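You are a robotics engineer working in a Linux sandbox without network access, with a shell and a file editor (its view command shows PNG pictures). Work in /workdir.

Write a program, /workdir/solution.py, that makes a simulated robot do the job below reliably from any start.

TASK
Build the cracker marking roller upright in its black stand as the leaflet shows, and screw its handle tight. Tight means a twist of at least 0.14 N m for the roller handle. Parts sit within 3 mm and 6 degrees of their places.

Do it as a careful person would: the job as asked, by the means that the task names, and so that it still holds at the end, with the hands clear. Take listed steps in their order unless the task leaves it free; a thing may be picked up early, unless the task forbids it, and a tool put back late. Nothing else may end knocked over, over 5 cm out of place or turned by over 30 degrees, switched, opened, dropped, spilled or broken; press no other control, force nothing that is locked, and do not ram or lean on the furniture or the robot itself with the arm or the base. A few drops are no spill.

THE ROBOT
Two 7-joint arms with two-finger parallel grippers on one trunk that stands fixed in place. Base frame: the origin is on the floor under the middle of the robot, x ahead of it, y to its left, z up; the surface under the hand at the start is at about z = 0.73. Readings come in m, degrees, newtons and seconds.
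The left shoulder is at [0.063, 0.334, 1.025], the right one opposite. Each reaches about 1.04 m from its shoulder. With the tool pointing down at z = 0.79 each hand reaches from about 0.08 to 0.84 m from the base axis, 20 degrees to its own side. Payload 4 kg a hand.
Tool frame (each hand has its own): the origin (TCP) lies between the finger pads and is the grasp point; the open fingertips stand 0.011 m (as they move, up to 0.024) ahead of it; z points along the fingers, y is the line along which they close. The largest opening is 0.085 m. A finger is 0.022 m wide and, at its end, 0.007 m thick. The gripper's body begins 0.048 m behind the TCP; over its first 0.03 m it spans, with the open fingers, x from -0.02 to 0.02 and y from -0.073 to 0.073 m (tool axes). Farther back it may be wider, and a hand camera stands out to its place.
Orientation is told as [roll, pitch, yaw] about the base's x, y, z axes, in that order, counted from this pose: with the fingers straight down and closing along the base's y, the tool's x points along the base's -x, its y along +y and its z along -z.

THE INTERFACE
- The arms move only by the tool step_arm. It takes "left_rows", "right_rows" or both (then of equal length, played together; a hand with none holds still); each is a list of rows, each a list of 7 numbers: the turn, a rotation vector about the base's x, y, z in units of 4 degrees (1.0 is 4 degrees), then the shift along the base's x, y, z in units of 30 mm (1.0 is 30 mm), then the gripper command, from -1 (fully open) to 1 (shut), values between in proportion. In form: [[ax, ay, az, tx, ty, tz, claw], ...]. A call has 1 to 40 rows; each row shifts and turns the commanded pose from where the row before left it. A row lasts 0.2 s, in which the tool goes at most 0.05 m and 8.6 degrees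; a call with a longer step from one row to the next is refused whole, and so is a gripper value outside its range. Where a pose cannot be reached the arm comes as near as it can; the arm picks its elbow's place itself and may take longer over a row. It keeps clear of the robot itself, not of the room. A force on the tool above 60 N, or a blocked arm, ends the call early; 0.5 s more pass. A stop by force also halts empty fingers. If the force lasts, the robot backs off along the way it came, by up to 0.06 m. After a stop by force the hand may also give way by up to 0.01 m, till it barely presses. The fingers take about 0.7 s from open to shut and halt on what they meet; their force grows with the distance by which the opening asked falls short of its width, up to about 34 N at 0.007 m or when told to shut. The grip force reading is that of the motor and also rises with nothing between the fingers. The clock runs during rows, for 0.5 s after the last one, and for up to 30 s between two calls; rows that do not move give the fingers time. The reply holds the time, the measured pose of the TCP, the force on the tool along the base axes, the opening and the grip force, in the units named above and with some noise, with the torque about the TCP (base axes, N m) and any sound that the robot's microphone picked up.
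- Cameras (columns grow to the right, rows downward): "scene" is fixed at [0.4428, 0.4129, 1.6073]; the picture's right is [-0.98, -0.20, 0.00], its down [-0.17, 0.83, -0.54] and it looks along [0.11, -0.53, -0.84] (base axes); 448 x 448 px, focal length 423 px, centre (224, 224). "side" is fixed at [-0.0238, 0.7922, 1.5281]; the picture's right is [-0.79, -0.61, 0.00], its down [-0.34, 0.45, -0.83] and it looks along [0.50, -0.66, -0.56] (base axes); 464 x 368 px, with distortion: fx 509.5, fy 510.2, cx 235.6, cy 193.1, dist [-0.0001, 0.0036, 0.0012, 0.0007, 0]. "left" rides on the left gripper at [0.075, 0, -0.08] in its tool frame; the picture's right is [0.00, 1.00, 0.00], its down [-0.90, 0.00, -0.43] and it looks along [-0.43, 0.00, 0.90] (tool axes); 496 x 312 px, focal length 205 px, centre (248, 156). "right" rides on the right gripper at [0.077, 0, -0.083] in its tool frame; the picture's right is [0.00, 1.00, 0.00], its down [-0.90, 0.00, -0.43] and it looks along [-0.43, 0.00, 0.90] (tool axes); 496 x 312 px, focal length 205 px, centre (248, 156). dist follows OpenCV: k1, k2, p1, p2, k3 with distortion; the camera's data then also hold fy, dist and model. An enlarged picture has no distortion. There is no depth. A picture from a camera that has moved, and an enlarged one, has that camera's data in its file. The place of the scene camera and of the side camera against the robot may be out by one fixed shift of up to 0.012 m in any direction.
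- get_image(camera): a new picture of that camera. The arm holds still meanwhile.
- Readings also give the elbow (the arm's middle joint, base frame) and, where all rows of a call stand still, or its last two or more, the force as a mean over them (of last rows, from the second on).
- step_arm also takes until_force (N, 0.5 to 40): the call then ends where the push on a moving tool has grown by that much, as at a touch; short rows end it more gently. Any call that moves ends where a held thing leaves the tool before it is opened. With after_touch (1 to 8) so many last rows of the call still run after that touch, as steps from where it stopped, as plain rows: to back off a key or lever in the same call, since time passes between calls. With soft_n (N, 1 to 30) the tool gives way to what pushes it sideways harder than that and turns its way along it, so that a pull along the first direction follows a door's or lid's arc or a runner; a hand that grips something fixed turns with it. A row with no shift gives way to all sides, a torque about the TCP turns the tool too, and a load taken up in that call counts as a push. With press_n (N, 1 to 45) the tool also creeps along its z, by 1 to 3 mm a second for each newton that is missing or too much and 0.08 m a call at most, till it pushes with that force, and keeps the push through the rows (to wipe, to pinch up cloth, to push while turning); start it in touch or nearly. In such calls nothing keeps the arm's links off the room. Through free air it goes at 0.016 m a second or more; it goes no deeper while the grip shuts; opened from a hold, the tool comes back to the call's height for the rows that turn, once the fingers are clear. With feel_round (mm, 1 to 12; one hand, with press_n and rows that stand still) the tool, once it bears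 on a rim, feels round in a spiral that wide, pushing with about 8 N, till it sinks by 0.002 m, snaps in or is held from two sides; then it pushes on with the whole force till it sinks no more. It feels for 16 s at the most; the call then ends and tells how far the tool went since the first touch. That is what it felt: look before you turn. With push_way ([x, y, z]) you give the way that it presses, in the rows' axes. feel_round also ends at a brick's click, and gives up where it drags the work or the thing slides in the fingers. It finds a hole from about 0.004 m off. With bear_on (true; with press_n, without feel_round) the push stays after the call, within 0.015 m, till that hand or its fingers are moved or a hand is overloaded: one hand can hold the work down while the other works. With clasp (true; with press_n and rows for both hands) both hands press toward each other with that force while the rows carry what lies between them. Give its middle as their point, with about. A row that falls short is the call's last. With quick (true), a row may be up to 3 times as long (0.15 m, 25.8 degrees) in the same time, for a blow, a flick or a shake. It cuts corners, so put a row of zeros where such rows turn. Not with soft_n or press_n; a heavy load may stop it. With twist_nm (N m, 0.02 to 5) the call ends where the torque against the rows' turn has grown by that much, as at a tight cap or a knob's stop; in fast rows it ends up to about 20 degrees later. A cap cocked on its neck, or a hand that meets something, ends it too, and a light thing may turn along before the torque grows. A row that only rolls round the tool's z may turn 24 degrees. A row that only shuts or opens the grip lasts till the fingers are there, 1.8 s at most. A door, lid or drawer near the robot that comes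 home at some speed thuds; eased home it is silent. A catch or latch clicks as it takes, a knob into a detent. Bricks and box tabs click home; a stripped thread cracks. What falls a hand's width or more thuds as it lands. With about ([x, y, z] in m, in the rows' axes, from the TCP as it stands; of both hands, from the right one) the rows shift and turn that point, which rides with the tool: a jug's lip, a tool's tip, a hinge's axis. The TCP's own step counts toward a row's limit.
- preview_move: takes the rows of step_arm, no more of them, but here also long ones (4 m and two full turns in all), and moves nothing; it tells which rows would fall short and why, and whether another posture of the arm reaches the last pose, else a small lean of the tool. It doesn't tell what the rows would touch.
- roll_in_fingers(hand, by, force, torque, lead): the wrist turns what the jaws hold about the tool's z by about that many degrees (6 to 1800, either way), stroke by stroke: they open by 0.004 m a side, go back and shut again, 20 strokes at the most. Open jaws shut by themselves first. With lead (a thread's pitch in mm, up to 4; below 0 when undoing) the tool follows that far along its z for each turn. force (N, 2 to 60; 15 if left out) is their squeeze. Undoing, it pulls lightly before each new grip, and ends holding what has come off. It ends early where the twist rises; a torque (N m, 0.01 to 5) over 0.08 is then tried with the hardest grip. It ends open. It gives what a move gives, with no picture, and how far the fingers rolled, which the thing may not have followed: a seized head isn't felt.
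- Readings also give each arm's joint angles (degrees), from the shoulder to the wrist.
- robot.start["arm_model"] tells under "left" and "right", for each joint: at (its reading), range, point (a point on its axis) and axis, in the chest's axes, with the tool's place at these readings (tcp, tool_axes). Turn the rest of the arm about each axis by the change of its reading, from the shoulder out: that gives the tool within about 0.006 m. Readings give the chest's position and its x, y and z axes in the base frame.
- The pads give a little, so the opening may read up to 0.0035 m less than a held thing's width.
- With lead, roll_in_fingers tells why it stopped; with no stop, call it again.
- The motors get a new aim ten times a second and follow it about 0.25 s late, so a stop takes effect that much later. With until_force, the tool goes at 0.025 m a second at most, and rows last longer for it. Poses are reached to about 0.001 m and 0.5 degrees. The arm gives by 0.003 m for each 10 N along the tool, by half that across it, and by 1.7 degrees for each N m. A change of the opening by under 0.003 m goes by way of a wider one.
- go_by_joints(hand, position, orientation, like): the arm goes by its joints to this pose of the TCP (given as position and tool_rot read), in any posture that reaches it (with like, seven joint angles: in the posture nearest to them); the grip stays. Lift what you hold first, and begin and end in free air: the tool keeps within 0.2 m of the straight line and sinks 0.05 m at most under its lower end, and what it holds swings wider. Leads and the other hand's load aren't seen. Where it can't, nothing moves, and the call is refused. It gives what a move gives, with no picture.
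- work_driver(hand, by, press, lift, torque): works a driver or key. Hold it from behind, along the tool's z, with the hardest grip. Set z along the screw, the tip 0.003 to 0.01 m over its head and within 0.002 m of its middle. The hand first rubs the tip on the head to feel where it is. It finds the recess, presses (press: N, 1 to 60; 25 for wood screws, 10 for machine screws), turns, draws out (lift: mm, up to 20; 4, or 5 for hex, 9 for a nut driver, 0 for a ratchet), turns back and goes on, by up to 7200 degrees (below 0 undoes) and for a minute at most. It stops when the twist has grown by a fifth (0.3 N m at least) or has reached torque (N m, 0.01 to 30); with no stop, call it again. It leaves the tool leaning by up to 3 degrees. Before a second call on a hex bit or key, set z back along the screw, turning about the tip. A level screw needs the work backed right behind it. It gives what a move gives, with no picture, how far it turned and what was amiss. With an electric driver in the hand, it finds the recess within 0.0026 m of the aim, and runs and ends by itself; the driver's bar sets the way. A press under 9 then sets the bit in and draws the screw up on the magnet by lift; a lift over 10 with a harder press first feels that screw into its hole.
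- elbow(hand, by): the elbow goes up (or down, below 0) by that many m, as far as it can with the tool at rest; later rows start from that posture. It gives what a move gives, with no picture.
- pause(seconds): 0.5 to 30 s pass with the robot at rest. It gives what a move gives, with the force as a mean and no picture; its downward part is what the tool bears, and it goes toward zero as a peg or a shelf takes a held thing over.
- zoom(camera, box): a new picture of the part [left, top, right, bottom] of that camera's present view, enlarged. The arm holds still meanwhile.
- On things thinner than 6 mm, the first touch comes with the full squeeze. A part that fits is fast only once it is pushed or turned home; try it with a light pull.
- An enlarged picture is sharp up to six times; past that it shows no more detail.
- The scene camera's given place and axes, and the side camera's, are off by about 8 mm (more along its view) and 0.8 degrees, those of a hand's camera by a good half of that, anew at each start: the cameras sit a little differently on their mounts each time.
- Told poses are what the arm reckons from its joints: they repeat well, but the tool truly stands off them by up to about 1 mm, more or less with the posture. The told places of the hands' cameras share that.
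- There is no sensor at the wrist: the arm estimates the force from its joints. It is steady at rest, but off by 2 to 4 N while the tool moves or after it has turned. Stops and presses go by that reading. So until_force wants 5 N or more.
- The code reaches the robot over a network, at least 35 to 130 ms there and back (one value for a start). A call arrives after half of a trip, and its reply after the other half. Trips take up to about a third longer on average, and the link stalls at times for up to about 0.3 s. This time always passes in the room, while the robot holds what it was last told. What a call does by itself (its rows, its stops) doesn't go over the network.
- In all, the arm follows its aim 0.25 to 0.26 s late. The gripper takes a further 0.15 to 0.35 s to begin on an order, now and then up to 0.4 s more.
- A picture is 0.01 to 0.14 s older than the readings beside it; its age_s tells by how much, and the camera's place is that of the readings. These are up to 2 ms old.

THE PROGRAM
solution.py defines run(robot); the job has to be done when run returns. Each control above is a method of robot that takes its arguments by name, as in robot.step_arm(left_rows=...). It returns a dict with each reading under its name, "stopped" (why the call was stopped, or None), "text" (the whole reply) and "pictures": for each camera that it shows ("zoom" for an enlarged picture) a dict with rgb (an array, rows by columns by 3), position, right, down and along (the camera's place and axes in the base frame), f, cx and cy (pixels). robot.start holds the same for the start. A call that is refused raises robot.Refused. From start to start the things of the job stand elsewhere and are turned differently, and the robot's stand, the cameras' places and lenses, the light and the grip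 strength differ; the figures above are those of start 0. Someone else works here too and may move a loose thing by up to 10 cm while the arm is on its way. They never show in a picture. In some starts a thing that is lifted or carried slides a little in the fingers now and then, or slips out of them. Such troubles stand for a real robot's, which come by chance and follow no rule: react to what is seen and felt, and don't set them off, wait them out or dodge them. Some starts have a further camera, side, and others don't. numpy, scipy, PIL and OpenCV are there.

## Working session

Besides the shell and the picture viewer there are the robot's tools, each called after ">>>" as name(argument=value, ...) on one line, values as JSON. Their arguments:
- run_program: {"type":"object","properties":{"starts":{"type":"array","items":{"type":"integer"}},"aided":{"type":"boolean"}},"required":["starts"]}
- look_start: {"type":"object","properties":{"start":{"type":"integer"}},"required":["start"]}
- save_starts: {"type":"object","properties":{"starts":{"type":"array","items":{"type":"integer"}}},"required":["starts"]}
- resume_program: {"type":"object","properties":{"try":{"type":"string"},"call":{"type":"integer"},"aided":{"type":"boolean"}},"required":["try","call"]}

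Start 0 reads:
t: 0.0
left_position: [0.3735, 0.0426, 1.0379]
left_tool_rot: [0.0, 0.0, 0.0]
left_wrist_force: [0.0, 0.0, 0.0]
left_torque: [0.0, 0.0, 0.0]
left_width: 0.0851
left_gripper_force: 0.1
left_joint angles: [36.9, 17.1, -7.4, 87.8, 2.2, 75.3, 135.5]
left_elbow: [0.162, 0.261, 1.427]
right_position: [0.4598, -0.2894, 1.0867]
right_tool_rot: [0.0, 0.0, 0.0]
right_wrist_force: [0.0, 0.0, 0.0]
right_torque: [0.0, 0.0, 0.0]
right_width: 0.0851
right_gripper_force: 0.1
right_joint angles: [-28.0, 17.5, -46.3, 83.8, 12.7, 84.0, 161.7]
right_elbow: [0.1651, -0.3941, 1.4272]
chest position: [-0.0002, -0.0001, 1.0247]
chest axes: [[1.0, 0.0004, 0.0], [-0.0004, 1.0, 0.0], [0.0, 0.0, 1.0]]
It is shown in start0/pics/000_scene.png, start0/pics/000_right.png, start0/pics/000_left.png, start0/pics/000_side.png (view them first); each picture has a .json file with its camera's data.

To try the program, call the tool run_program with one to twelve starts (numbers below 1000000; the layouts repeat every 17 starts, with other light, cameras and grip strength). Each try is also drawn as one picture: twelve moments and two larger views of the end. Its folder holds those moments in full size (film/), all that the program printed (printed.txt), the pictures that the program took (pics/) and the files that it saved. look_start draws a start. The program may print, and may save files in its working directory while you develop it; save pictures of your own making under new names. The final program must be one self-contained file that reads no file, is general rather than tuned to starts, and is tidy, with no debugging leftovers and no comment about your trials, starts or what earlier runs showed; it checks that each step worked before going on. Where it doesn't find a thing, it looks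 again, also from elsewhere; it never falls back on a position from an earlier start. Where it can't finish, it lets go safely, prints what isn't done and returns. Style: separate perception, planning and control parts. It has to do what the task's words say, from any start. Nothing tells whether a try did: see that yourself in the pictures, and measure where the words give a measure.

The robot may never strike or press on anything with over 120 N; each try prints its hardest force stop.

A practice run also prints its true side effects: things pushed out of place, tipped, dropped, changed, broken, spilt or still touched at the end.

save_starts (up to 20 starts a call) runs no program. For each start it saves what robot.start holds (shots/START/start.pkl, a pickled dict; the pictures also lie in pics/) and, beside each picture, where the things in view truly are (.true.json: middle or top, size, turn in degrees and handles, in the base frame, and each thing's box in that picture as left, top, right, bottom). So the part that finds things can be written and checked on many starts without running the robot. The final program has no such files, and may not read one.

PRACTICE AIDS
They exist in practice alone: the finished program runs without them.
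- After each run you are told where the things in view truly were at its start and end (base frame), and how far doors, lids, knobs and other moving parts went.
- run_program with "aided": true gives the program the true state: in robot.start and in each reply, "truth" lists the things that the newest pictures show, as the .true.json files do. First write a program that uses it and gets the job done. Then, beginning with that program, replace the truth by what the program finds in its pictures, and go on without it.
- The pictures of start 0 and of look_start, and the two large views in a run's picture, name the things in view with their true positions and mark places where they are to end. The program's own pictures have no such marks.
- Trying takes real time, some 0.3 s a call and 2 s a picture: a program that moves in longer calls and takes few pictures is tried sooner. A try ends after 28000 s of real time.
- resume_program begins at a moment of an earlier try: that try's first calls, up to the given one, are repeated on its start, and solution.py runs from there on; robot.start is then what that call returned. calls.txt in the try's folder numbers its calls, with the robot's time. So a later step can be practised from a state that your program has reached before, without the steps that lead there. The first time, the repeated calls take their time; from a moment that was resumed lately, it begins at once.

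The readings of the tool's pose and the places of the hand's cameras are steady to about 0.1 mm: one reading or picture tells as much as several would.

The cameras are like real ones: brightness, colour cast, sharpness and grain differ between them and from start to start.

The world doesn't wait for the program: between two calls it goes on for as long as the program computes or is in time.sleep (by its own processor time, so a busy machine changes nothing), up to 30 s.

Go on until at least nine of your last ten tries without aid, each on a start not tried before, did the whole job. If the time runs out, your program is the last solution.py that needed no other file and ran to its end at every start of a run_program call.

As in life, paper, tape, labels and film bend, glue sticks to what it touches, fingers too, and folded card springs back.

```bash
cd /workdir; ls -laR . | head -50; cat start0/pics/*.json; nproc; free -g; python3 -c "import cv2, scipy, numpy; print(cv2.__version__, scipy.__version__, numpy.__version__)"; pip list 2>/dev/null
```

```text
.:
total 16
drwxr-xr-x  4 agent agent 4096 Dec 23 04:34 .
drwxr-xr-x 22 root  root  4096 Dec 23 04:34 ..
drwxr-xr-x  2 agent agent 4096 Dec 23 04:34 pics
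drwxr-xr-x  3 agent agent 4096 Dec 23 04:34 start0

./pics:
total 8
drwxr-xr-x 2 agent agent 4096 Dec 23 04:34 .
drwxr-xr-x 4 agent agent 4096 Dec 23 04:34 ..

./start0:
total 12
drwxr-xr-x 3 agent agent 4096 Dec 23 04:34 .
drwxr-xr-x 4 agent agent 4096 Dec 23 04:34 ..
drwxr-xr-x 2 agent agent 4096 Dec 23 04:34 pics

./start0/pics:
total 1056
drwxr-xr-x 2 agent agent   4096 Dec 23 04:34 .
drwxr-xr-x 3 agent agent   4096 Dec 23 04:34 ..
-rw-r--r-- 1 agent agent    193 Jan  1  1970 000_left.json
-rw-r--r-- 1 agent agent 208057 Jan  1  1970 000_left.png
-rw-r--r-- 1 agent agent    196 Jan  1  1970 000_right.json
-rw-r--r-- 1 agent agent 225205 Jan  1  1970 000_right.png
-rw-r--r-- 1 agent agent    199 Jan  1  1970 000_scene.json
-rw-r--r-- 1 agent agent 324671 Jan  1  1970 000_scene.png
-rw-r--r-- 1 agent agent    277 Jan  1  1970 000_side.json
-rw-r--r-- 1 agent agent 292550 Jan  1  1970 000_side.png
{"position": [0.2978, 0.0427, 1.1189], "right": [-0.0007, 1.0, -0.0003], "down": [0.9023, 0.0008, 0.4311], "along": [0.4311, 0.0, -0.9023], "f": 204.9, "cx": 248.0, "cy": 156.0, "age_s": 0.041}{"position": [0.3833, -0.2881, 1.1696], "right": [-0.0015, 1.0, -0.0002], "down": [0.9017, 0.0014, 0.4323], "along": [0.4323, 0.0005, -0.9017], "f": 204.9, "cx": 248.0, "cy": 156.0, "age_s": 0.04}{"position": [0.4428, 0.4129, 1.6073], "right": [-0.9803, -0.1976, 0.0], "down": [-0.1665, 0.8262, -0.5382], "along": [0.1063, -0.5276, -0.8428], "f": 423.0, "cx": 224.0, "cy": 224.0, "age_s": 0.027}{"position": [-0.0238, 0.7922, 1.5281], "right": [-0.794, -0.6079, 0.0], "down": [-0.3431, 0.4482, -0.8255], "along": [0.5018, -0.6555, -0.5644], "f": 509.5, "cx": 235.6, "cy": 193.1, "fy": 510.2, "dist": [-0.0001, 0.0036, 0.0012, 0.0007, 0], "model": "radial", "age_s": 0.037}2
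               total        used        free      shared  buff/cache   available
Mem:               3           0           3           0           0           3
Swap:              0           0           0
4.12.0 1.16.1 2.3.5
```

View /workdir/start0/pics/000_scene.png

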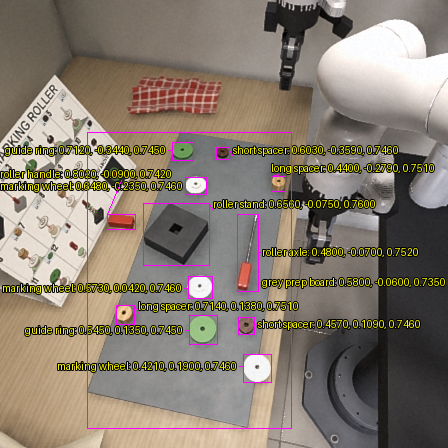

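View /workdir/start0/pics/000_right.png

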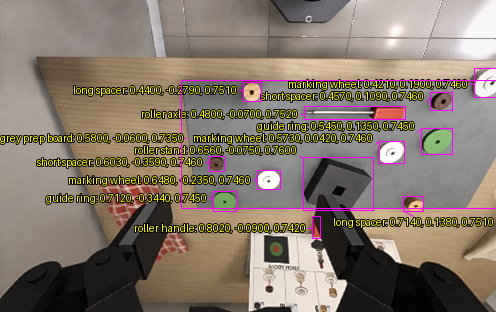

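View /workdir/start0/pics/000_left.png

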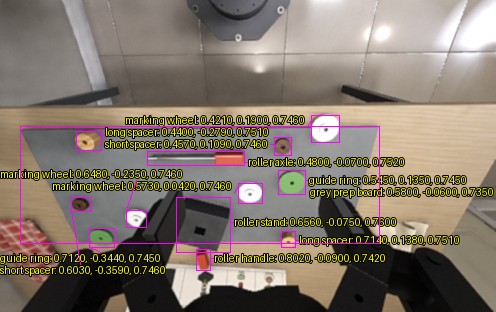

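View /workdir/start0/pics/000_side.png

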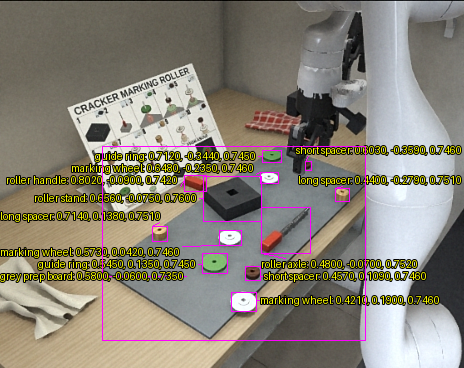

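>>> save_starts(starts=[0,1,2,3,4,5,6,7,8,9,10,11,12,13,14,15,16])

```text
shots/0: start.pkl, pics/000_scene.true.json, pics/000_right.true.json, pics/000_left.true.json, pics/000_side.true.json
shots/1: start.pkl, pics/000_scene.true.json, pics/000_right.true.json, pics/000_left.true.json, pics/000_side.true.json
shots/2: start.pkl, pics/000_scene.true.json, pics/000_right.true.json, pics/000_left.true.json, pics/000_side.true.json
shots/3: start.pkl, pics/000_scene.true.json, pics/000_right.true.json, pics/000_left.true.json, pics/000_side.true.json
shots/4: start.pkl, pics/000_scene.true.json, pics/000_right.true.json, pics/000_left.true.json, pics/000_side.true.json
shots/5: start.pkl, pics/000_scene.true.json, pics/000_right.true.json, pics/000_left.true.json, pics/000_side.true.json
shots/6: start.pkl, pics/000_scene.true.json, pics/000_right.true.json, pics/000_left.true.json, pics/000_side.true.json
shots/7: start.pkl, pics/000_scene.true.json, pics/000_right.true.json, pics/000_left.true.json, pics/000_side.true.json
shots/8: start.pkl, pics/000_scene.true.json, pics/000_right.true.json, pics/000_left.true.json, pics/000_side.true.json
shots/9: start.pkl, pics/000_scene.true.json, pics/000_right.true.json, pics/000_left.true.json, pics/000_side.true.json
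shots/10: start.pkl, pics/000_scene.true.json, pics/000_right.true.json, pics/000_left.true.json, pics/000_side.true.json
shots/11: start.pkl, pics/000_scene.true.json, pics/000_right.true.json, pics/000_left.true.json, pics/000_side.true.json
shots/12: start.pkl, pics/000_scene.true.json, pics/000_right.true.json, pics/000_left.true.json, pics/000_side.true.json
shots/13: start.pkl, pics/000_scene.true.json, pics/000_right.true.json, pics/000_left.true.json, pics/000_side.true.json
shots/14: start.pkl, pics/000_scene.true.json, pics/000_right.true.json, pics/000_left.true.json, pics/000_side.true.json
shots/15: start.pkl, pics/000_scene.true.json, pics/000_right.true.json, pics/000_left.true.json, pics/000_side.true.json
shots/16: start.pkl, pics/000_scene.true.json, pics/000_right.true.json, pics/000_left.true.json, pics/000_side.true.json
```

```bash
cd /workdir; cat > solution.py <<'E'
import numpy as np
def run(robot):
    print({k:v for k,v in robot.start.items() if k not in('pictures',)})
    r=robot.zoom(camera='side',box=[60,55,230,190])
    print(r['text'])
    r=robot.zoom(camera='side',box=[60,55,150,130])
    r=robot.zoom(camera='side',box=[130,55,220,130])
    r=robot.zoom(camera='side',box=[75,110,165,185])
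    r=robot.zoom(camera='side',box=[140,100,230,175])
    r=robot.zoom(camera='scene',box=[0,70,150,320])
    r=robot.zoom(camera='scene',box=[100,170,280,330])
    print({k:v for k,v in r.items() if k not in('pictures',)})
    print({k:{a:(b if a!='rgb' else b.shape) for a,b in v.items()} for k,v in r['pictures'].items()})
E
```

```text
(no output)
```

>>> run_program(starts=[0], aided=true)

```text
start 0: the program ran to its end; ended at 1 s after 7 calls; force stops 0; side effects: none; picture: runs/002_start0/film.png
truly, at the start (base frame, m): roller stand middle [0.656, -0.075, 0.76], turned -19.0 degrees; roller axle middle [0.48, -0.07, 0.752], turned 98.0 degrees; guide ring middle [0.712, -0.344, 0.745], turned 115.0 degrees; short spacer middle [0.457, 0.109, 0.746], turned -84.0 degrees; marking wheel middle [0.573, 0.042, 0.746], turned -163.0 degrees; long spacer middle [0.44, -0.279, 0.751], turned -31.0 degrees; marking wheel middle [0.648, -0.235, 0.746], turned -126.0 degrees; long spacer middle [0.714, 0.138, 0.751], turned 122.0 degrees; marking wheel middle [0.421, 0.19, 0.746], turned 28.0 degrees; short spacer middle [0.603, -0.359, 0.746], turned 144.0 degrees; guide ring middle [0.545, 0.135, 0.745], turned 120.0 degrees; roller handle middle [0.802, -0.09, 0.742], turned 41.0 degrees; grey prep board middle [0.58, -0.06, 0.735], turned -90.0 degrees
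truly, at the end (base frame, m): roller stand middle [0.656, -0.075, 0.76], turned -19.0 degrees; roller axle middle [0.48, -0.07, 0.752], turned 98.0 degrees; guide ring middle [0.712, -0.344, 0.745], turned 115.0 degrees; short spacer middle [0.457, 0.109, 0.746], turned -84.0 degrees; marking wheel middle [0.573, 0.042, 0.746], turned -163.0 degrees; long spacer middle [0.44, -0.279, 0.751], turned -31.0 degrees; marking wheel middle [0.648, -0.235, 0.746], turned -126.0 degrees; long spacer middle [0.714, 0.138, 0.751], turned 122.0 degrees; marking wheel middle [0.421, 0.19, 0.746], turned 28.0 degrees; short spacer middle [0.603, -0.359, 0.746], turned 144.0 degrees; guide ring middle [0.545, 0.135, 0.745], turned 120.0 degrees; roller handle middle [0.802, -0.09, 0.742], turned 41.0 degrees; grey prep board middle [0.58, -0.06, 0.735], turned -90.0 degrees
]], 'slides': [False, False, False, False, False, False, False], 'tcp': [0.4598, -0.2896, 0.0619], 'tool_axes': [[-1.0, -0.0004, -0.0006], [-0.0004, 1.0, 0.0003], [0.0006, 0.0003, -1.0]]}}}
2.73 times; it has an f, cx and cy of its own
{'stopped': None, 'text': '2.49 times; it has an f, cx and cy of its own', '2.49 times; it has an f, cx and cy of its own': '', 'truth': [{'name': 'roller stand', 'centre': [0.656, -0.075, 0.76], 'size': [0.11, 0.11, 0.04], 'yaw': -19.0, 'tilt': 0, 'foot_top_z': [0.74, 0.78]}, {'name': 'roller axle', 'centre': [0.48, -0.07, 0.752], 'size': [0.024, 0.024, 0.2], 'yaw': 98.0, 'tilt': 90, 'foot_top_z': [0.74, 0.764]}, {'name': 'guide ring', 'centre': [0.712, -0.344, 0.745], 'size': [0.058, 0.058, 0.01], 'yaw': 115.0, 'tilt': 0, 'foot_top_z': [0.74, 0.75]}, {'name': 'short spacer', 'centre': [0.457, 0.109, 0.746], 'size': [0.034, 0.034, 0.012], 'yaw': -84.0, 'tilt': 0, 'foot_top_z':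 [0.74, 0.752]}, {'name': 'marking wheel', 'centre': [0.573, 0.042, 0.746], 'size': [0.054, 0.054, 0.012], 'yaw': -163.0, 'tilt': 0, 'foot_top_z': [0.74, 0.752]}, {'name': 'long spacer', 'centre': [0.44, -0.279, 0.751], 'size': [0.034, 0.034, 0.022], 'yaw': -31.0, 'tilt': 0, 'foot_top_z': [0.74, 0.762]}, {'name': 'marking wheel', 'centre': [0.648, -0.235, 0.746], 'size': [0.054, 0.054, 0.012], 'yaw': -126.0, 'tilt': 0, 'foot_top_z': [0.74, 0.752]}, {'name': 'long spacer', 'centre': [0.714, 0.138, 0.751], 'size': [0.034, 0.034, 0.022], 'yaw': 122.0, 'tilt': 0, 'foot_top_z': [0.74, 0.762]}, {'name': 'marking wheel', 'centre': [0.421, 0.19, 0.746], 'size': [0.054, 0.054, 0.012], 'yaw': 28.0, 'tilt': 0, 'foot_top_z': [0.74, 0.752]}, {'name': 'short spacer', 'centre': [0.603, -0.359, 0.746], 'size': [0.034, 0.034, 0.012], 'yaw': 144.0, 'tilt': 0, 'foot_top_z': [0.74, 0.752]}, {'name': 'guide ring', 'centre': [0.545, 0.135, 0.745], 'size': [0.058, 0.058, 0.01], 'yaw': 120.0, 'tilt': 0, 'foot_top_z': [0.74, 0.75]}, {'name': 'roller handle', 'centre': [0.802, -0.09, 0.742], 'size': [0.024, 0.024, 0.06], 'yaw': 41.0, 'tilt': 90, 'foot_top_z': [0.73, 0.754]}, {'name': 'grey prep board', 'centre': [0.58, -0.06, 0.735], 'size': [0.72, 0.32, 0.01], 'yaw': -90.0, 'tilt': 0, 'foot_top_z': [0.73, 0.74]}]}
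{'zoom': {'position': array([0.4428, 0.4129, 1.6073]), 'right': array([-0.9803, -0.1976,  0.    ]), 'down': array([-0.1665,  0.8262, -0.5382]), 'along': array([ 0.1063, -0.5276, -0.8428]), 'f': 1052.7, 'cx': 308.6, 'cy': 159.3, 'age_s': 0.034, 'rgb': (448, 448, 3)}}
```

```bash
cd /workdir; ls -R runs/002_start0; cat runs/002_start0/calls.txt; head -c 6000 runs/002_start0/printed.txt; echo; cat shots/0/pics/000_scene.true.json | head -c 1500; ls shots/*/pics | grep -c side.png
```

```text
runs/002_start0:
calls.txt
film
film.png
pics
printed.txt
solution.py

runs/002_start0/film:
00_0s.png
01_0s.png
02_0s.png
03_0s.png
04_0s.png
05_0s.png
06_1s.png
07_1s.png
08_1s.png
09_1s.png
10_1s.png
11_1s.png

runs/002_start0/pics:
000_left.json
000_left.png
000_right.json
000_right.png
000_scene.json
000_scene.png
000_side.json
000_side.png
001_zoom.json
001_zoom.png
002_zoom.json
002_zoom.png
003_zoom.json
003_zoom.png
004_zoom.json
004_zoom.png
005_zoom.json
005_zoom.png
006_zoom.json
006_zoom.png
007_zoom.json
007_zoom.png
1 0.1 s zoom
2 0.1 s zoom
3 0.2 s zoom
4 0.3 s zoom
5 0.4 s zoom
6 0.5 s zoom
7 0.5 s zoom
{'stopped': None, 'text': 't: 0.0\nleft_position: [0.3735, 0.0426, 1.0379]\nleft_tool_rot: [0.0, 0.0, 0.0]\nleft_wrist_force: [0.0, 0.0, 0.0]\nleft_torque: [0.0, 0.0, 0.0]\nleft_width: 0.0851\nleft_gripper_force: 0.1\nleft_joint angles: [36.9, 17.1, -7.4, 87.8, 2.2, 75.3, 135.5]\nleft_elbow: [0.162, 0.261, 1.427]\nright_position: [0.4598, -0.2894, 1.0867]\nright_tool_rot: [0.0, 0.0, 0.0]\nright_wrist_force: [0.0, 0.0, 0.0]\nright_torque: [0.0, 0.0, 0.0]\nright_width: 0.0851\nright_gripper_force: 0.1\nright_joint angles: [-28.0, 17.5, -46.3, 83.8, 12.7, 84.0, 161.7]\nright_elbow: [0.1651, -0.3941, 1.4272]\nchest position: [-0.0002, -0.0001, 1.0247]\nchest axes: [[1.0, 0.0004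, 0.0], [-0.0004, 1.0, 0.0], [0.0, 0.0, 1.0]]', 't': 0.0, 'left_position': [0.3735, 0.0426, 1.0379], 'left_tool_rot': [0.0, 0.0, 0.0], 'left_wrist_force': [0.0, 0.0, 0.0], 'left_torque': [0.0, 0.0, 0.0], 'left_width': 0.0851, 'left_gripper_force': 0.1, 'left_joint angles': [36.9, 17.1, -7.4, 87.8, 2.2, 75.3, 135.5], 'left_elbow': [0.162, 0.261, 1.427], 'right_position': [0.4598, -0.2894, 1.0867], 'right_tool_rot': [0.0, 0.0, 0.0], 'right_wrist_force': [0.0, 0.0, 0.0], 'right_torque': [0.0, 0.0, 0.0], 'right_width': 0.0851, 'right_gripper_force': 0.1, 'right_joint angles': [-28.0, 17.5, -46.3, 83.8, 12.7, 84.0, 161.7], 'right_elbow': [0.1651, -0.3941, 1.4272], 'chest position': [-0.0002, -0.0001, 1.0247], 'chest axes': [[1.0, 0.0004, 0.0], [-0.0004, 1.0, 0.0], [0.0, 0.0, 1.0]], 'truth': [{'name': 'roller stand', 'centre': [0.656, -0.075, 0.76], 'size': [0.11, 0.11, 0.04], 'yaw': -19.0, 'tilt': 0, 'foot_top_z': [0.74, 0.78]}, {'name': 'roller axle', 'centre': [0.48, -0.07, 0.752], 'size': [0.024, 0.024, 0.2], 'yaw': 98.0, 'tilt': 90, 'foot_top_z': [0.74, 0.764]}, {'name': 'guide ring', 'centre': [0.712, -0.344, 0.745], 'size': [0.058, 0.058, 0.01], 'yaw': 115.0, 'tilt': 0, 'foot_top_z': [0.74, 0.75]}, {'name': 'short spacer', 'centre': [0.457, 0.109, 0.746], 'size': [0.034, 0.034, 0.012], 'yaw': -84.0, 'tilt': 0, 'foot_top_z': [0.74, 0.752]}, {'name': 'marking wheel', 'centre': [0.573, 0.042, 0.746], 'size': [0.054, 0.054, 0.012], 'yaw': -163.0, 'tilt': 0, 'foot_top_z': [0.74, 0.752]}, {'name': 'long spacer', 'centre': [0.44, -0.279, 0.751], 'size': [0.034, 0.034, 0.022], 'yaw': -31.0, 'tilt': 0, 'foot_top_z': [0.74, 0.762]}, {'name': 'marking wheel', 'centre': [0.648, -0.235, 0.746], 'size': [0.054, 0.054, 0.012], 'yaw': -126.0, 'tilt': 0, 'foot_top_z': [0.74, 0.752]}, {'name':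 'long spacer', 'centre': [0.714, 0.138, 0.751], 'size': [0.034, 0.034, 0.022], 'yaw': 122.0, 'tilt': 0, 'foot_top_z': [0.74, 0.762]}, {'name': 'marking wheel', 'centre': [0.421, 0.19, 0.746], 'size': [0.054, 0.054, 0.012], 'yaw': 28.0, 'tilt': 0, 'foot_top_z': [0.74, 0.752]}, {'name': 'short spacer', 'centre': [0.603, -0.359, 0.746], 'size': [0.034, 0.034, 0.012], 'yaw': 144.0, 'tilt': 0, 'foot_top_z': [0.74, 0.752]}, {'name': 'guide ring', 'centre': [0.545, 0.135, 0.745], 'size': [0.058, 0.058, 0.01], 'yaw': 120.0, 'tilt': 0, 'foot_top_z': [0.74, 0.75]}, {'name': 'roller handle', 'centre': [0.802, -0.09, 0.742], 'size': [0.024, 0.024, 0.06], 'yaw': 41.0, 'tilt': 90, 'foot_top_z': [0.73, 0.754]}, {'name': 'grey prep board', 'centre': [0.58, -0.06, 0.735], 'size': [0.72, 0.32, 0.01], 'yaw': -90.0, 'tilt': 0, 'foot_top_z': [0.73, 0.74]}], 'arm_model': {'left': {'at': [36.86, 17.11, -7.44, 87.79, 2.23, 75.27, 135.46], 'range': [[-175.0, 175.0], [-126.0, 126.0], [-175.0, 175.0], [2.0, 145.0], [-175.0, 175.0], [-117.0, 117.0], [-175.0, 175.0]], 'point': [[0.06, 0.33, -0.1284], [0.0632, 0.3343, 0.0], [0.1166, 0.3023, 0.2011], [0.1617, 0.2606, 0.4024], [0.3009, 0.1146, 0.3496], [0.3738, 0.0426, 0.3226], [0.3735, 0.0425, 0.1551]], 'axis': [[0.0, 0.0, -1.0], [0.5999, 0.8001, 0.0], [0.2354, -0.1765, 0.9558], [0.6938, 0.7191, -0.0381], [0.6892, -0.6784, -0.2546], [0.7014, 0.7127, -0.0004], [-0.0006, 0.0, -1.0]], 'slides': [False, False, False, False, False, False, False], 'tcp': [0.3734, 0.0425, 0.0131], 'tool_axes': [[-1.0, 0.0, 0.0006], [0.0, 1.0, 0.0], [-0.0006, 0.0, -1.0]]}, 'right': {'at': [-28.03, 17.55, -46.35, 83.77, 12.67, 84.03, 161.74], 'range': [[-175.0, 175.0], [-126.0, 126.0], [-175.0, 175.0], [2.0, 145.0], [-175.0, 175.0], [-117.0, 117.0], [-175.0, 175.0]], 'point':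 [[0.06, -0.33, -0.1284], [0.0575, -0.3347, 0.0], [0.1105, -0.3702, 0.2006], [0.1647, -0.394, 0.4026], [0.3597, -0.3231, 0.3824], [0.4597, -0.2898, 0.3714], [0.4597, -0.2896, 0.204]], 'axis': [[0.0, 0.0, 1.0], [0.47, 0.8827, 0.0], [-0.2662, 0.1417, -0.9535], [-0.2845, 0.9335, 0.2182], [-0.9444, -0.312, 0.1034], [-0.3137, 0.9495, 0.0001], [-0.0006, -0.0003, 1.0]], 'slides': [False, False, False, False, False, False, False], 'tcp': [0.4598, -0.2896, 0.0619], 'tool_axes': [[-1.0, -0.0004, -0.0006], [-0.0004, 1.0, 0.0003], [0.0006, 0.0003, -1.0]]}}}
2.73 times; it has an f, cx and cy of its own
{'stopped': None, 'text': '2.49 times; it has an f, cx and cy of its own', '2.49 times; it has an f, cx and cy of its own': '', 'truth': [{'name': 'roller stand', 'centre': [0.656, -0.075, 0.76], 'size': [0.11, 0.11, 0.04], 'yaw': -19.0, 'tilt': 0, 'foot_top_z': [0.74, 0.78]}, {'name': 'roller axle', 'centre': [0.48, -0.07, 0.752], 'size': [0.024, 0.024, 0.2], 'yaw': 98.0, 'tilt': 90, 'foot_top_z': [0.74, 0.764]}, {'name': 'guide ring', 'centre': [0.712, -0.344, 0.745], 'size': [0.058, 0.058, 0.01], 'yaw': 115.0, 'tilt': 0, 'foot_top_z': [0.74, 0.75]}, {'name': 'short spacer', 'centre': [0.457, 0.109, 0.746], 'size': [0.034, 0.034, 0.012], 'yaw': -84.0, 'tilt': 0, 'foot_top_z': [0.74, 0.752]}, {'name': 'marking wheel', 'centre': [0.573, 0.042, 0.746], 'size': [0.054, 0.054, 0.012], 'yaw': -163.0, 'tilt': 0, 'foot_top_z': [0.74, 0.752]}, {'name': 'long spacer', 'centre': [0.44, -0.279, 0.751], 'size': [0.034, 0.034, 0.022], 'yaw': -31.0, 'tilt': 0, 'foot_top_z': [0.74, 0.762]}, {'name': 'marking wheel', 'centre': [0.648, -0.235, 0.746], 'size': [0.054, 0.054, 0.012], 'yaw': -126.0, 'tilt': 0, 'fo
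{"time_s": 0.0, "things": [{"name": "roller stand", "centre": [0.656, -0.075, 0.76], "size": [0.11, 0.11, 0.04], "yaw": -19.0, "tilt": 0, "foot_top_z": [0.74, 0.78], "box": [143, 203, 209, 265]}, {"name": "roller axle", "centre": [0.48, -0.07, 0.752], "size": [0.024, 0.024, 0.2], "yaw": 98.0, "tilt": 90, "foot_top_z": [0.74, 0.764], "box": [237, 214, 258, 291]}, {"name": "guide ring", "centre": [0.712, -0.344, 0.745], "size": [0.058, 0.058, 0.01], "yaw": 115.0, "tilt": 0, "foot_top_z": [0.74, 0.75], "box": [172, 142, 193, 160]}, {"name": "short spacer", "centre": [0.457, 0.109, 0.746], "size": [0.034, 0.034, 0.012], "yaw": -84.0, "tilt": 0, "foot_top_z": [0.74, 0.752], "box": [238, 317, 254, 334]}, {"name": "marking wheel", "centre": [0.573, 0.042, 0.746], "size": [0.054, 0.054, 0.012], "yaw": -163.0, "tilt": 0, "foot_top_z": [0.74, 0.752], "box": [188, 276, 212, 298]}, {"name": "long spacer", "centre": [0.44, -0.279, 0.751], "size": [0.034, 0.034, 0.022], "yaw": -31.0, "tilt": 0, "foot_top_z": [0.74, 0.762], "box": [271, 176, 285, 191]}, {"name": "marking wheel", "centre": [0.648, -0.235, 0.746], "size": [0.054, 0.054, 0.012], "yaw": -126.0, "tilt": 0, "foot_top_z": [0.74, 0.752], "box": [185, 177, 206, 194]}, {"name": "long spacer", "centre": [0.714, 0.138, 0.751], "size": [0.034, 0.034, 0.022], "yaw": 122.0, "tilt": 0, "foot_top_z": [0.74, 0.762], "box": [116, 305, 134, 324]}, {"name": "marking wheel", "centre": [0.421, 0.19, 0.746], "size": [0.054, 0.054, 0.012], "yaw": 217
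```

View /workdir/runs/002_start0/pics/001_zoom.png

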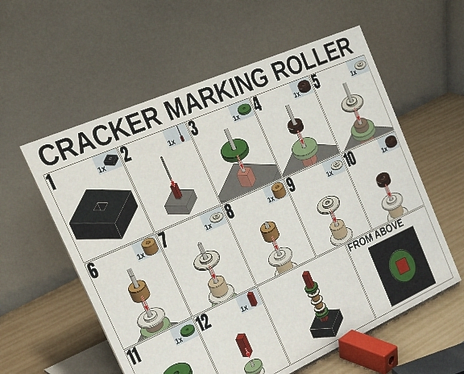

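View /workdir/runs/002_start0/pics/002_zoom.png

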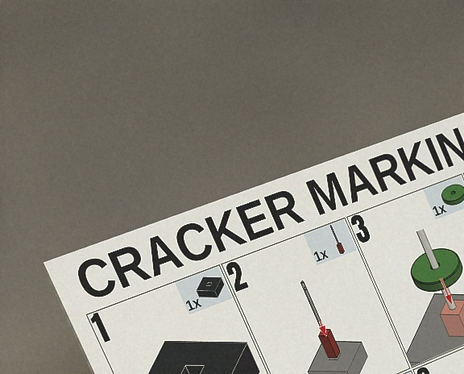

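View /workdir/runs/002_start0/pics/006_zoom.png

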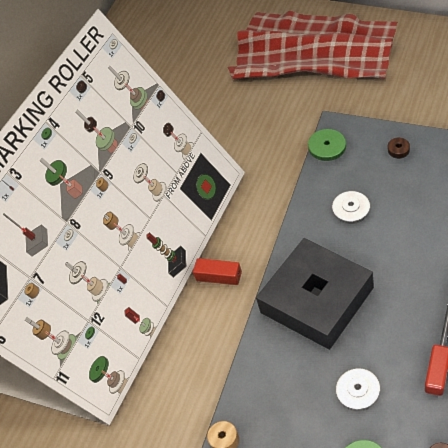

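View /workdir/runs/002_start0/pics/007_zoom.png

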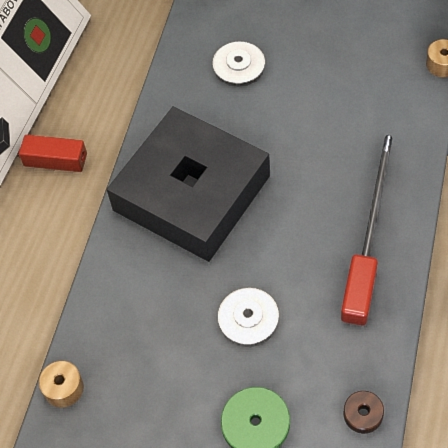

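```bash
cd /workdir; cat > /tmp/m.py <<'E'
import pickle,json,numpy as np,cv2
ims=[];sd=[]
for s in range(17):
    d=pickle.load(open(f'shots/{s}/start.pkl','rb'))
    t={}
    for c in d['pictures']:
        for th in json.load(open(f'shots/{s}/pics/000_{c}.true.json'))['things']:
            t[(th['name'],tuple(th['centre']))]=th
    print('START',s,{k:(v['rgb'].shape,np.round(v['position'],2).tolist(),v['f']) for k,v in d['pictures'].items()},d['left_position'],d['right_position'],d['left_tool_rot'],d['right_tool_rot'], d['chest position'])
    for k,th in t.items(): print('   ',th['name'],th['centre'],th['size'],th['yaw'],th['tilt'],th['foot_top_z'])
    ims.append(cv2.resize(d['pictures']['scene']['rgb'],(448,448)))
ims.append(ims[0]*0)
for i in range(3):
    g=np.vstack([np.hstack(ims[i*6+r*3:i*6+r*3+3]) for r in range(2)])
    cv2.imwrite(f'/tmp/sc{i}.png',g[...,::-1])
E
python3 /tmp/m.py > /tmp/o.txt; grep START /tmp/o.txt; grep -E "stand|axle|handle|board" /tmp/o.txt; grep -v START /tmp/o.txt | sed -E 's/\[[^]]*\] (\[[^]]*\]).*/\1/' | sort | uniq -c
```

```text
START 0 {'scene': ((448, 448, 3), [0.44, 0.41, 1.61], 423.0), 'right': ((312, 496, 3), [0.38, -0.29, 1.17], 204.9), 'left': ((312, 496, 3), [0.3, 0.04, 1.12], 204.9), 'side': ((368, 464, 3), [-0.02, 0.79, 1.53], 509.5)} [0.3735, 0.0426, 1.0379] [0.4598, -0.2894, 1.0867] [0.0, 0.0, 0.0] [0.0, 0.0, 0.0] [-0.0002, -0.0001, 1.0247]
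START 1 {'scene': ((448, 448, 3), [0.72, -0.55, 1.62], 468.9), 'right': ((312, 496, 3), [0.38, -0.39, 1.14], 204.9), 'left': ((312, 496, 3), [0.3, -0.02, 1.13], 204.9), 'side': ((368, 464, 3), [0.07, 0.59, 1.05], 509.5)} [0.3755, -0.0218, 1.046] [0.4529, -0.3896, 1.0575] [0.0, 0.0, 0.0] [0.0, 0.0, 0.1] [-0.0001, 0.0001, 1.0248]
START 2 {'scene': ((448, 448, 3), [0.37, 1.34, 1.78], 615.4), 'right': ((312, 496, 3), [0.45, -0.4, 1.09], 204.9), 'left': ((312, 496, 3), [0.46, 0.08, 1.09], 204.9), 'side': ((368, 464, 3), [-0.11, 0.42, 1.39], 486.1)} [0.5367, 0.0844, 1.0097] [0.5306, -0.3988, 1.0048] [0.0, 0.0, 0.0] [0.0, 0.0, 0.1] [0.0, -0.0002, 1.0248]
    roller stand [0.656, -0.075, 0.76] [0.11, 0.11, 0.04] -19.0 0 [0.74, 0.78]
    roller axle [0.48, -0.07, 0.752] [0.024, 0.024, 0.2] 98.0 90 [0.74, 0.764]
    roller handle [0.802, -0.09, 0.742] [0.024, 0.024, 0.06] 41.0 90 [0.73, 0.754]
    grey prep board [0.58, -0.06, 0.735] [0.72, 0.32, 0.01] -90.0 0 [0.73, 0.74]
    roller stand [0.563, -0.112, 0.76] [0.11, 0.11, 0.04] 99.0 0 [0.74, 0.78]
    roller axle [0.38, -0.12, 0.752] [0.024, 0.024, 0.2] 99.0 90 [0.74, 0.764]
    roller handle [0.386, -0.253, 0.77] [0.024, 0.024, 0.06] -13.0 0 [0.74, 0.8]
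    grey prep board [0.48, -0.11, 0.735] [0.72, 0.32, 0.01] -90.0 0 [0.73, 0.74]
    roller stand [0.464, 0.01, 0.76] [0.11, 0.11, 0.04] -91.0 0 [0.74, 0.78]
    roller axle [0.378, -0.069, 0.752] [0.024, 0.024, 0.2] 88.0 90 [0.74, 0.764]
    roller handle [0.507, -0.231, 0.77] [0.024, 0.024, 0.06] 165.0 0 [0.74, 0.8]
    grey prep board [0.478, -0.059, 0.735] [0.72, 0.32, 0.01] -90.0 0 [0.73, 0.74]
      3     grey prep board [0.72, 0.32, 0.01]
      6     guide ring [0.058, 0.058, 0.01]
      6     long spacer [0.034, 0.034, 0.022]
      9     marking wheel [0.054, 0.054, 0.012]
      3     roller axle [0.024, 0.024, 0.2]
      3     roller handle [0.024, 0.024, 0.06]
      3     roller stand [0.11, 0.11, 0.04]
      6     short spacer [0.034, 0.034, 0.012]Traceback (most recent call last):
  File "/tmp/m.py", line 10, in <module>
    for k,th in t.items(): print('   ',th['name'],th['centre'],th['size'],th['yaw'],th['tilt'],th['foot_top_z'])
                                                               ~~^^^^^^^^
KeyError: 'size'
```

View /tmp/sc0.png

```text
The path /tmp/sc0.png does not exist. Please provide a valid path.
```

View /tmp/sc1.png

```text
The path /tmp/sc1.png does not exist. Please provide a valid path.
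```

View /tmp/sc2.png

```text
The path /tmp/sc2.png does not exist. Please provide a valid path.
```

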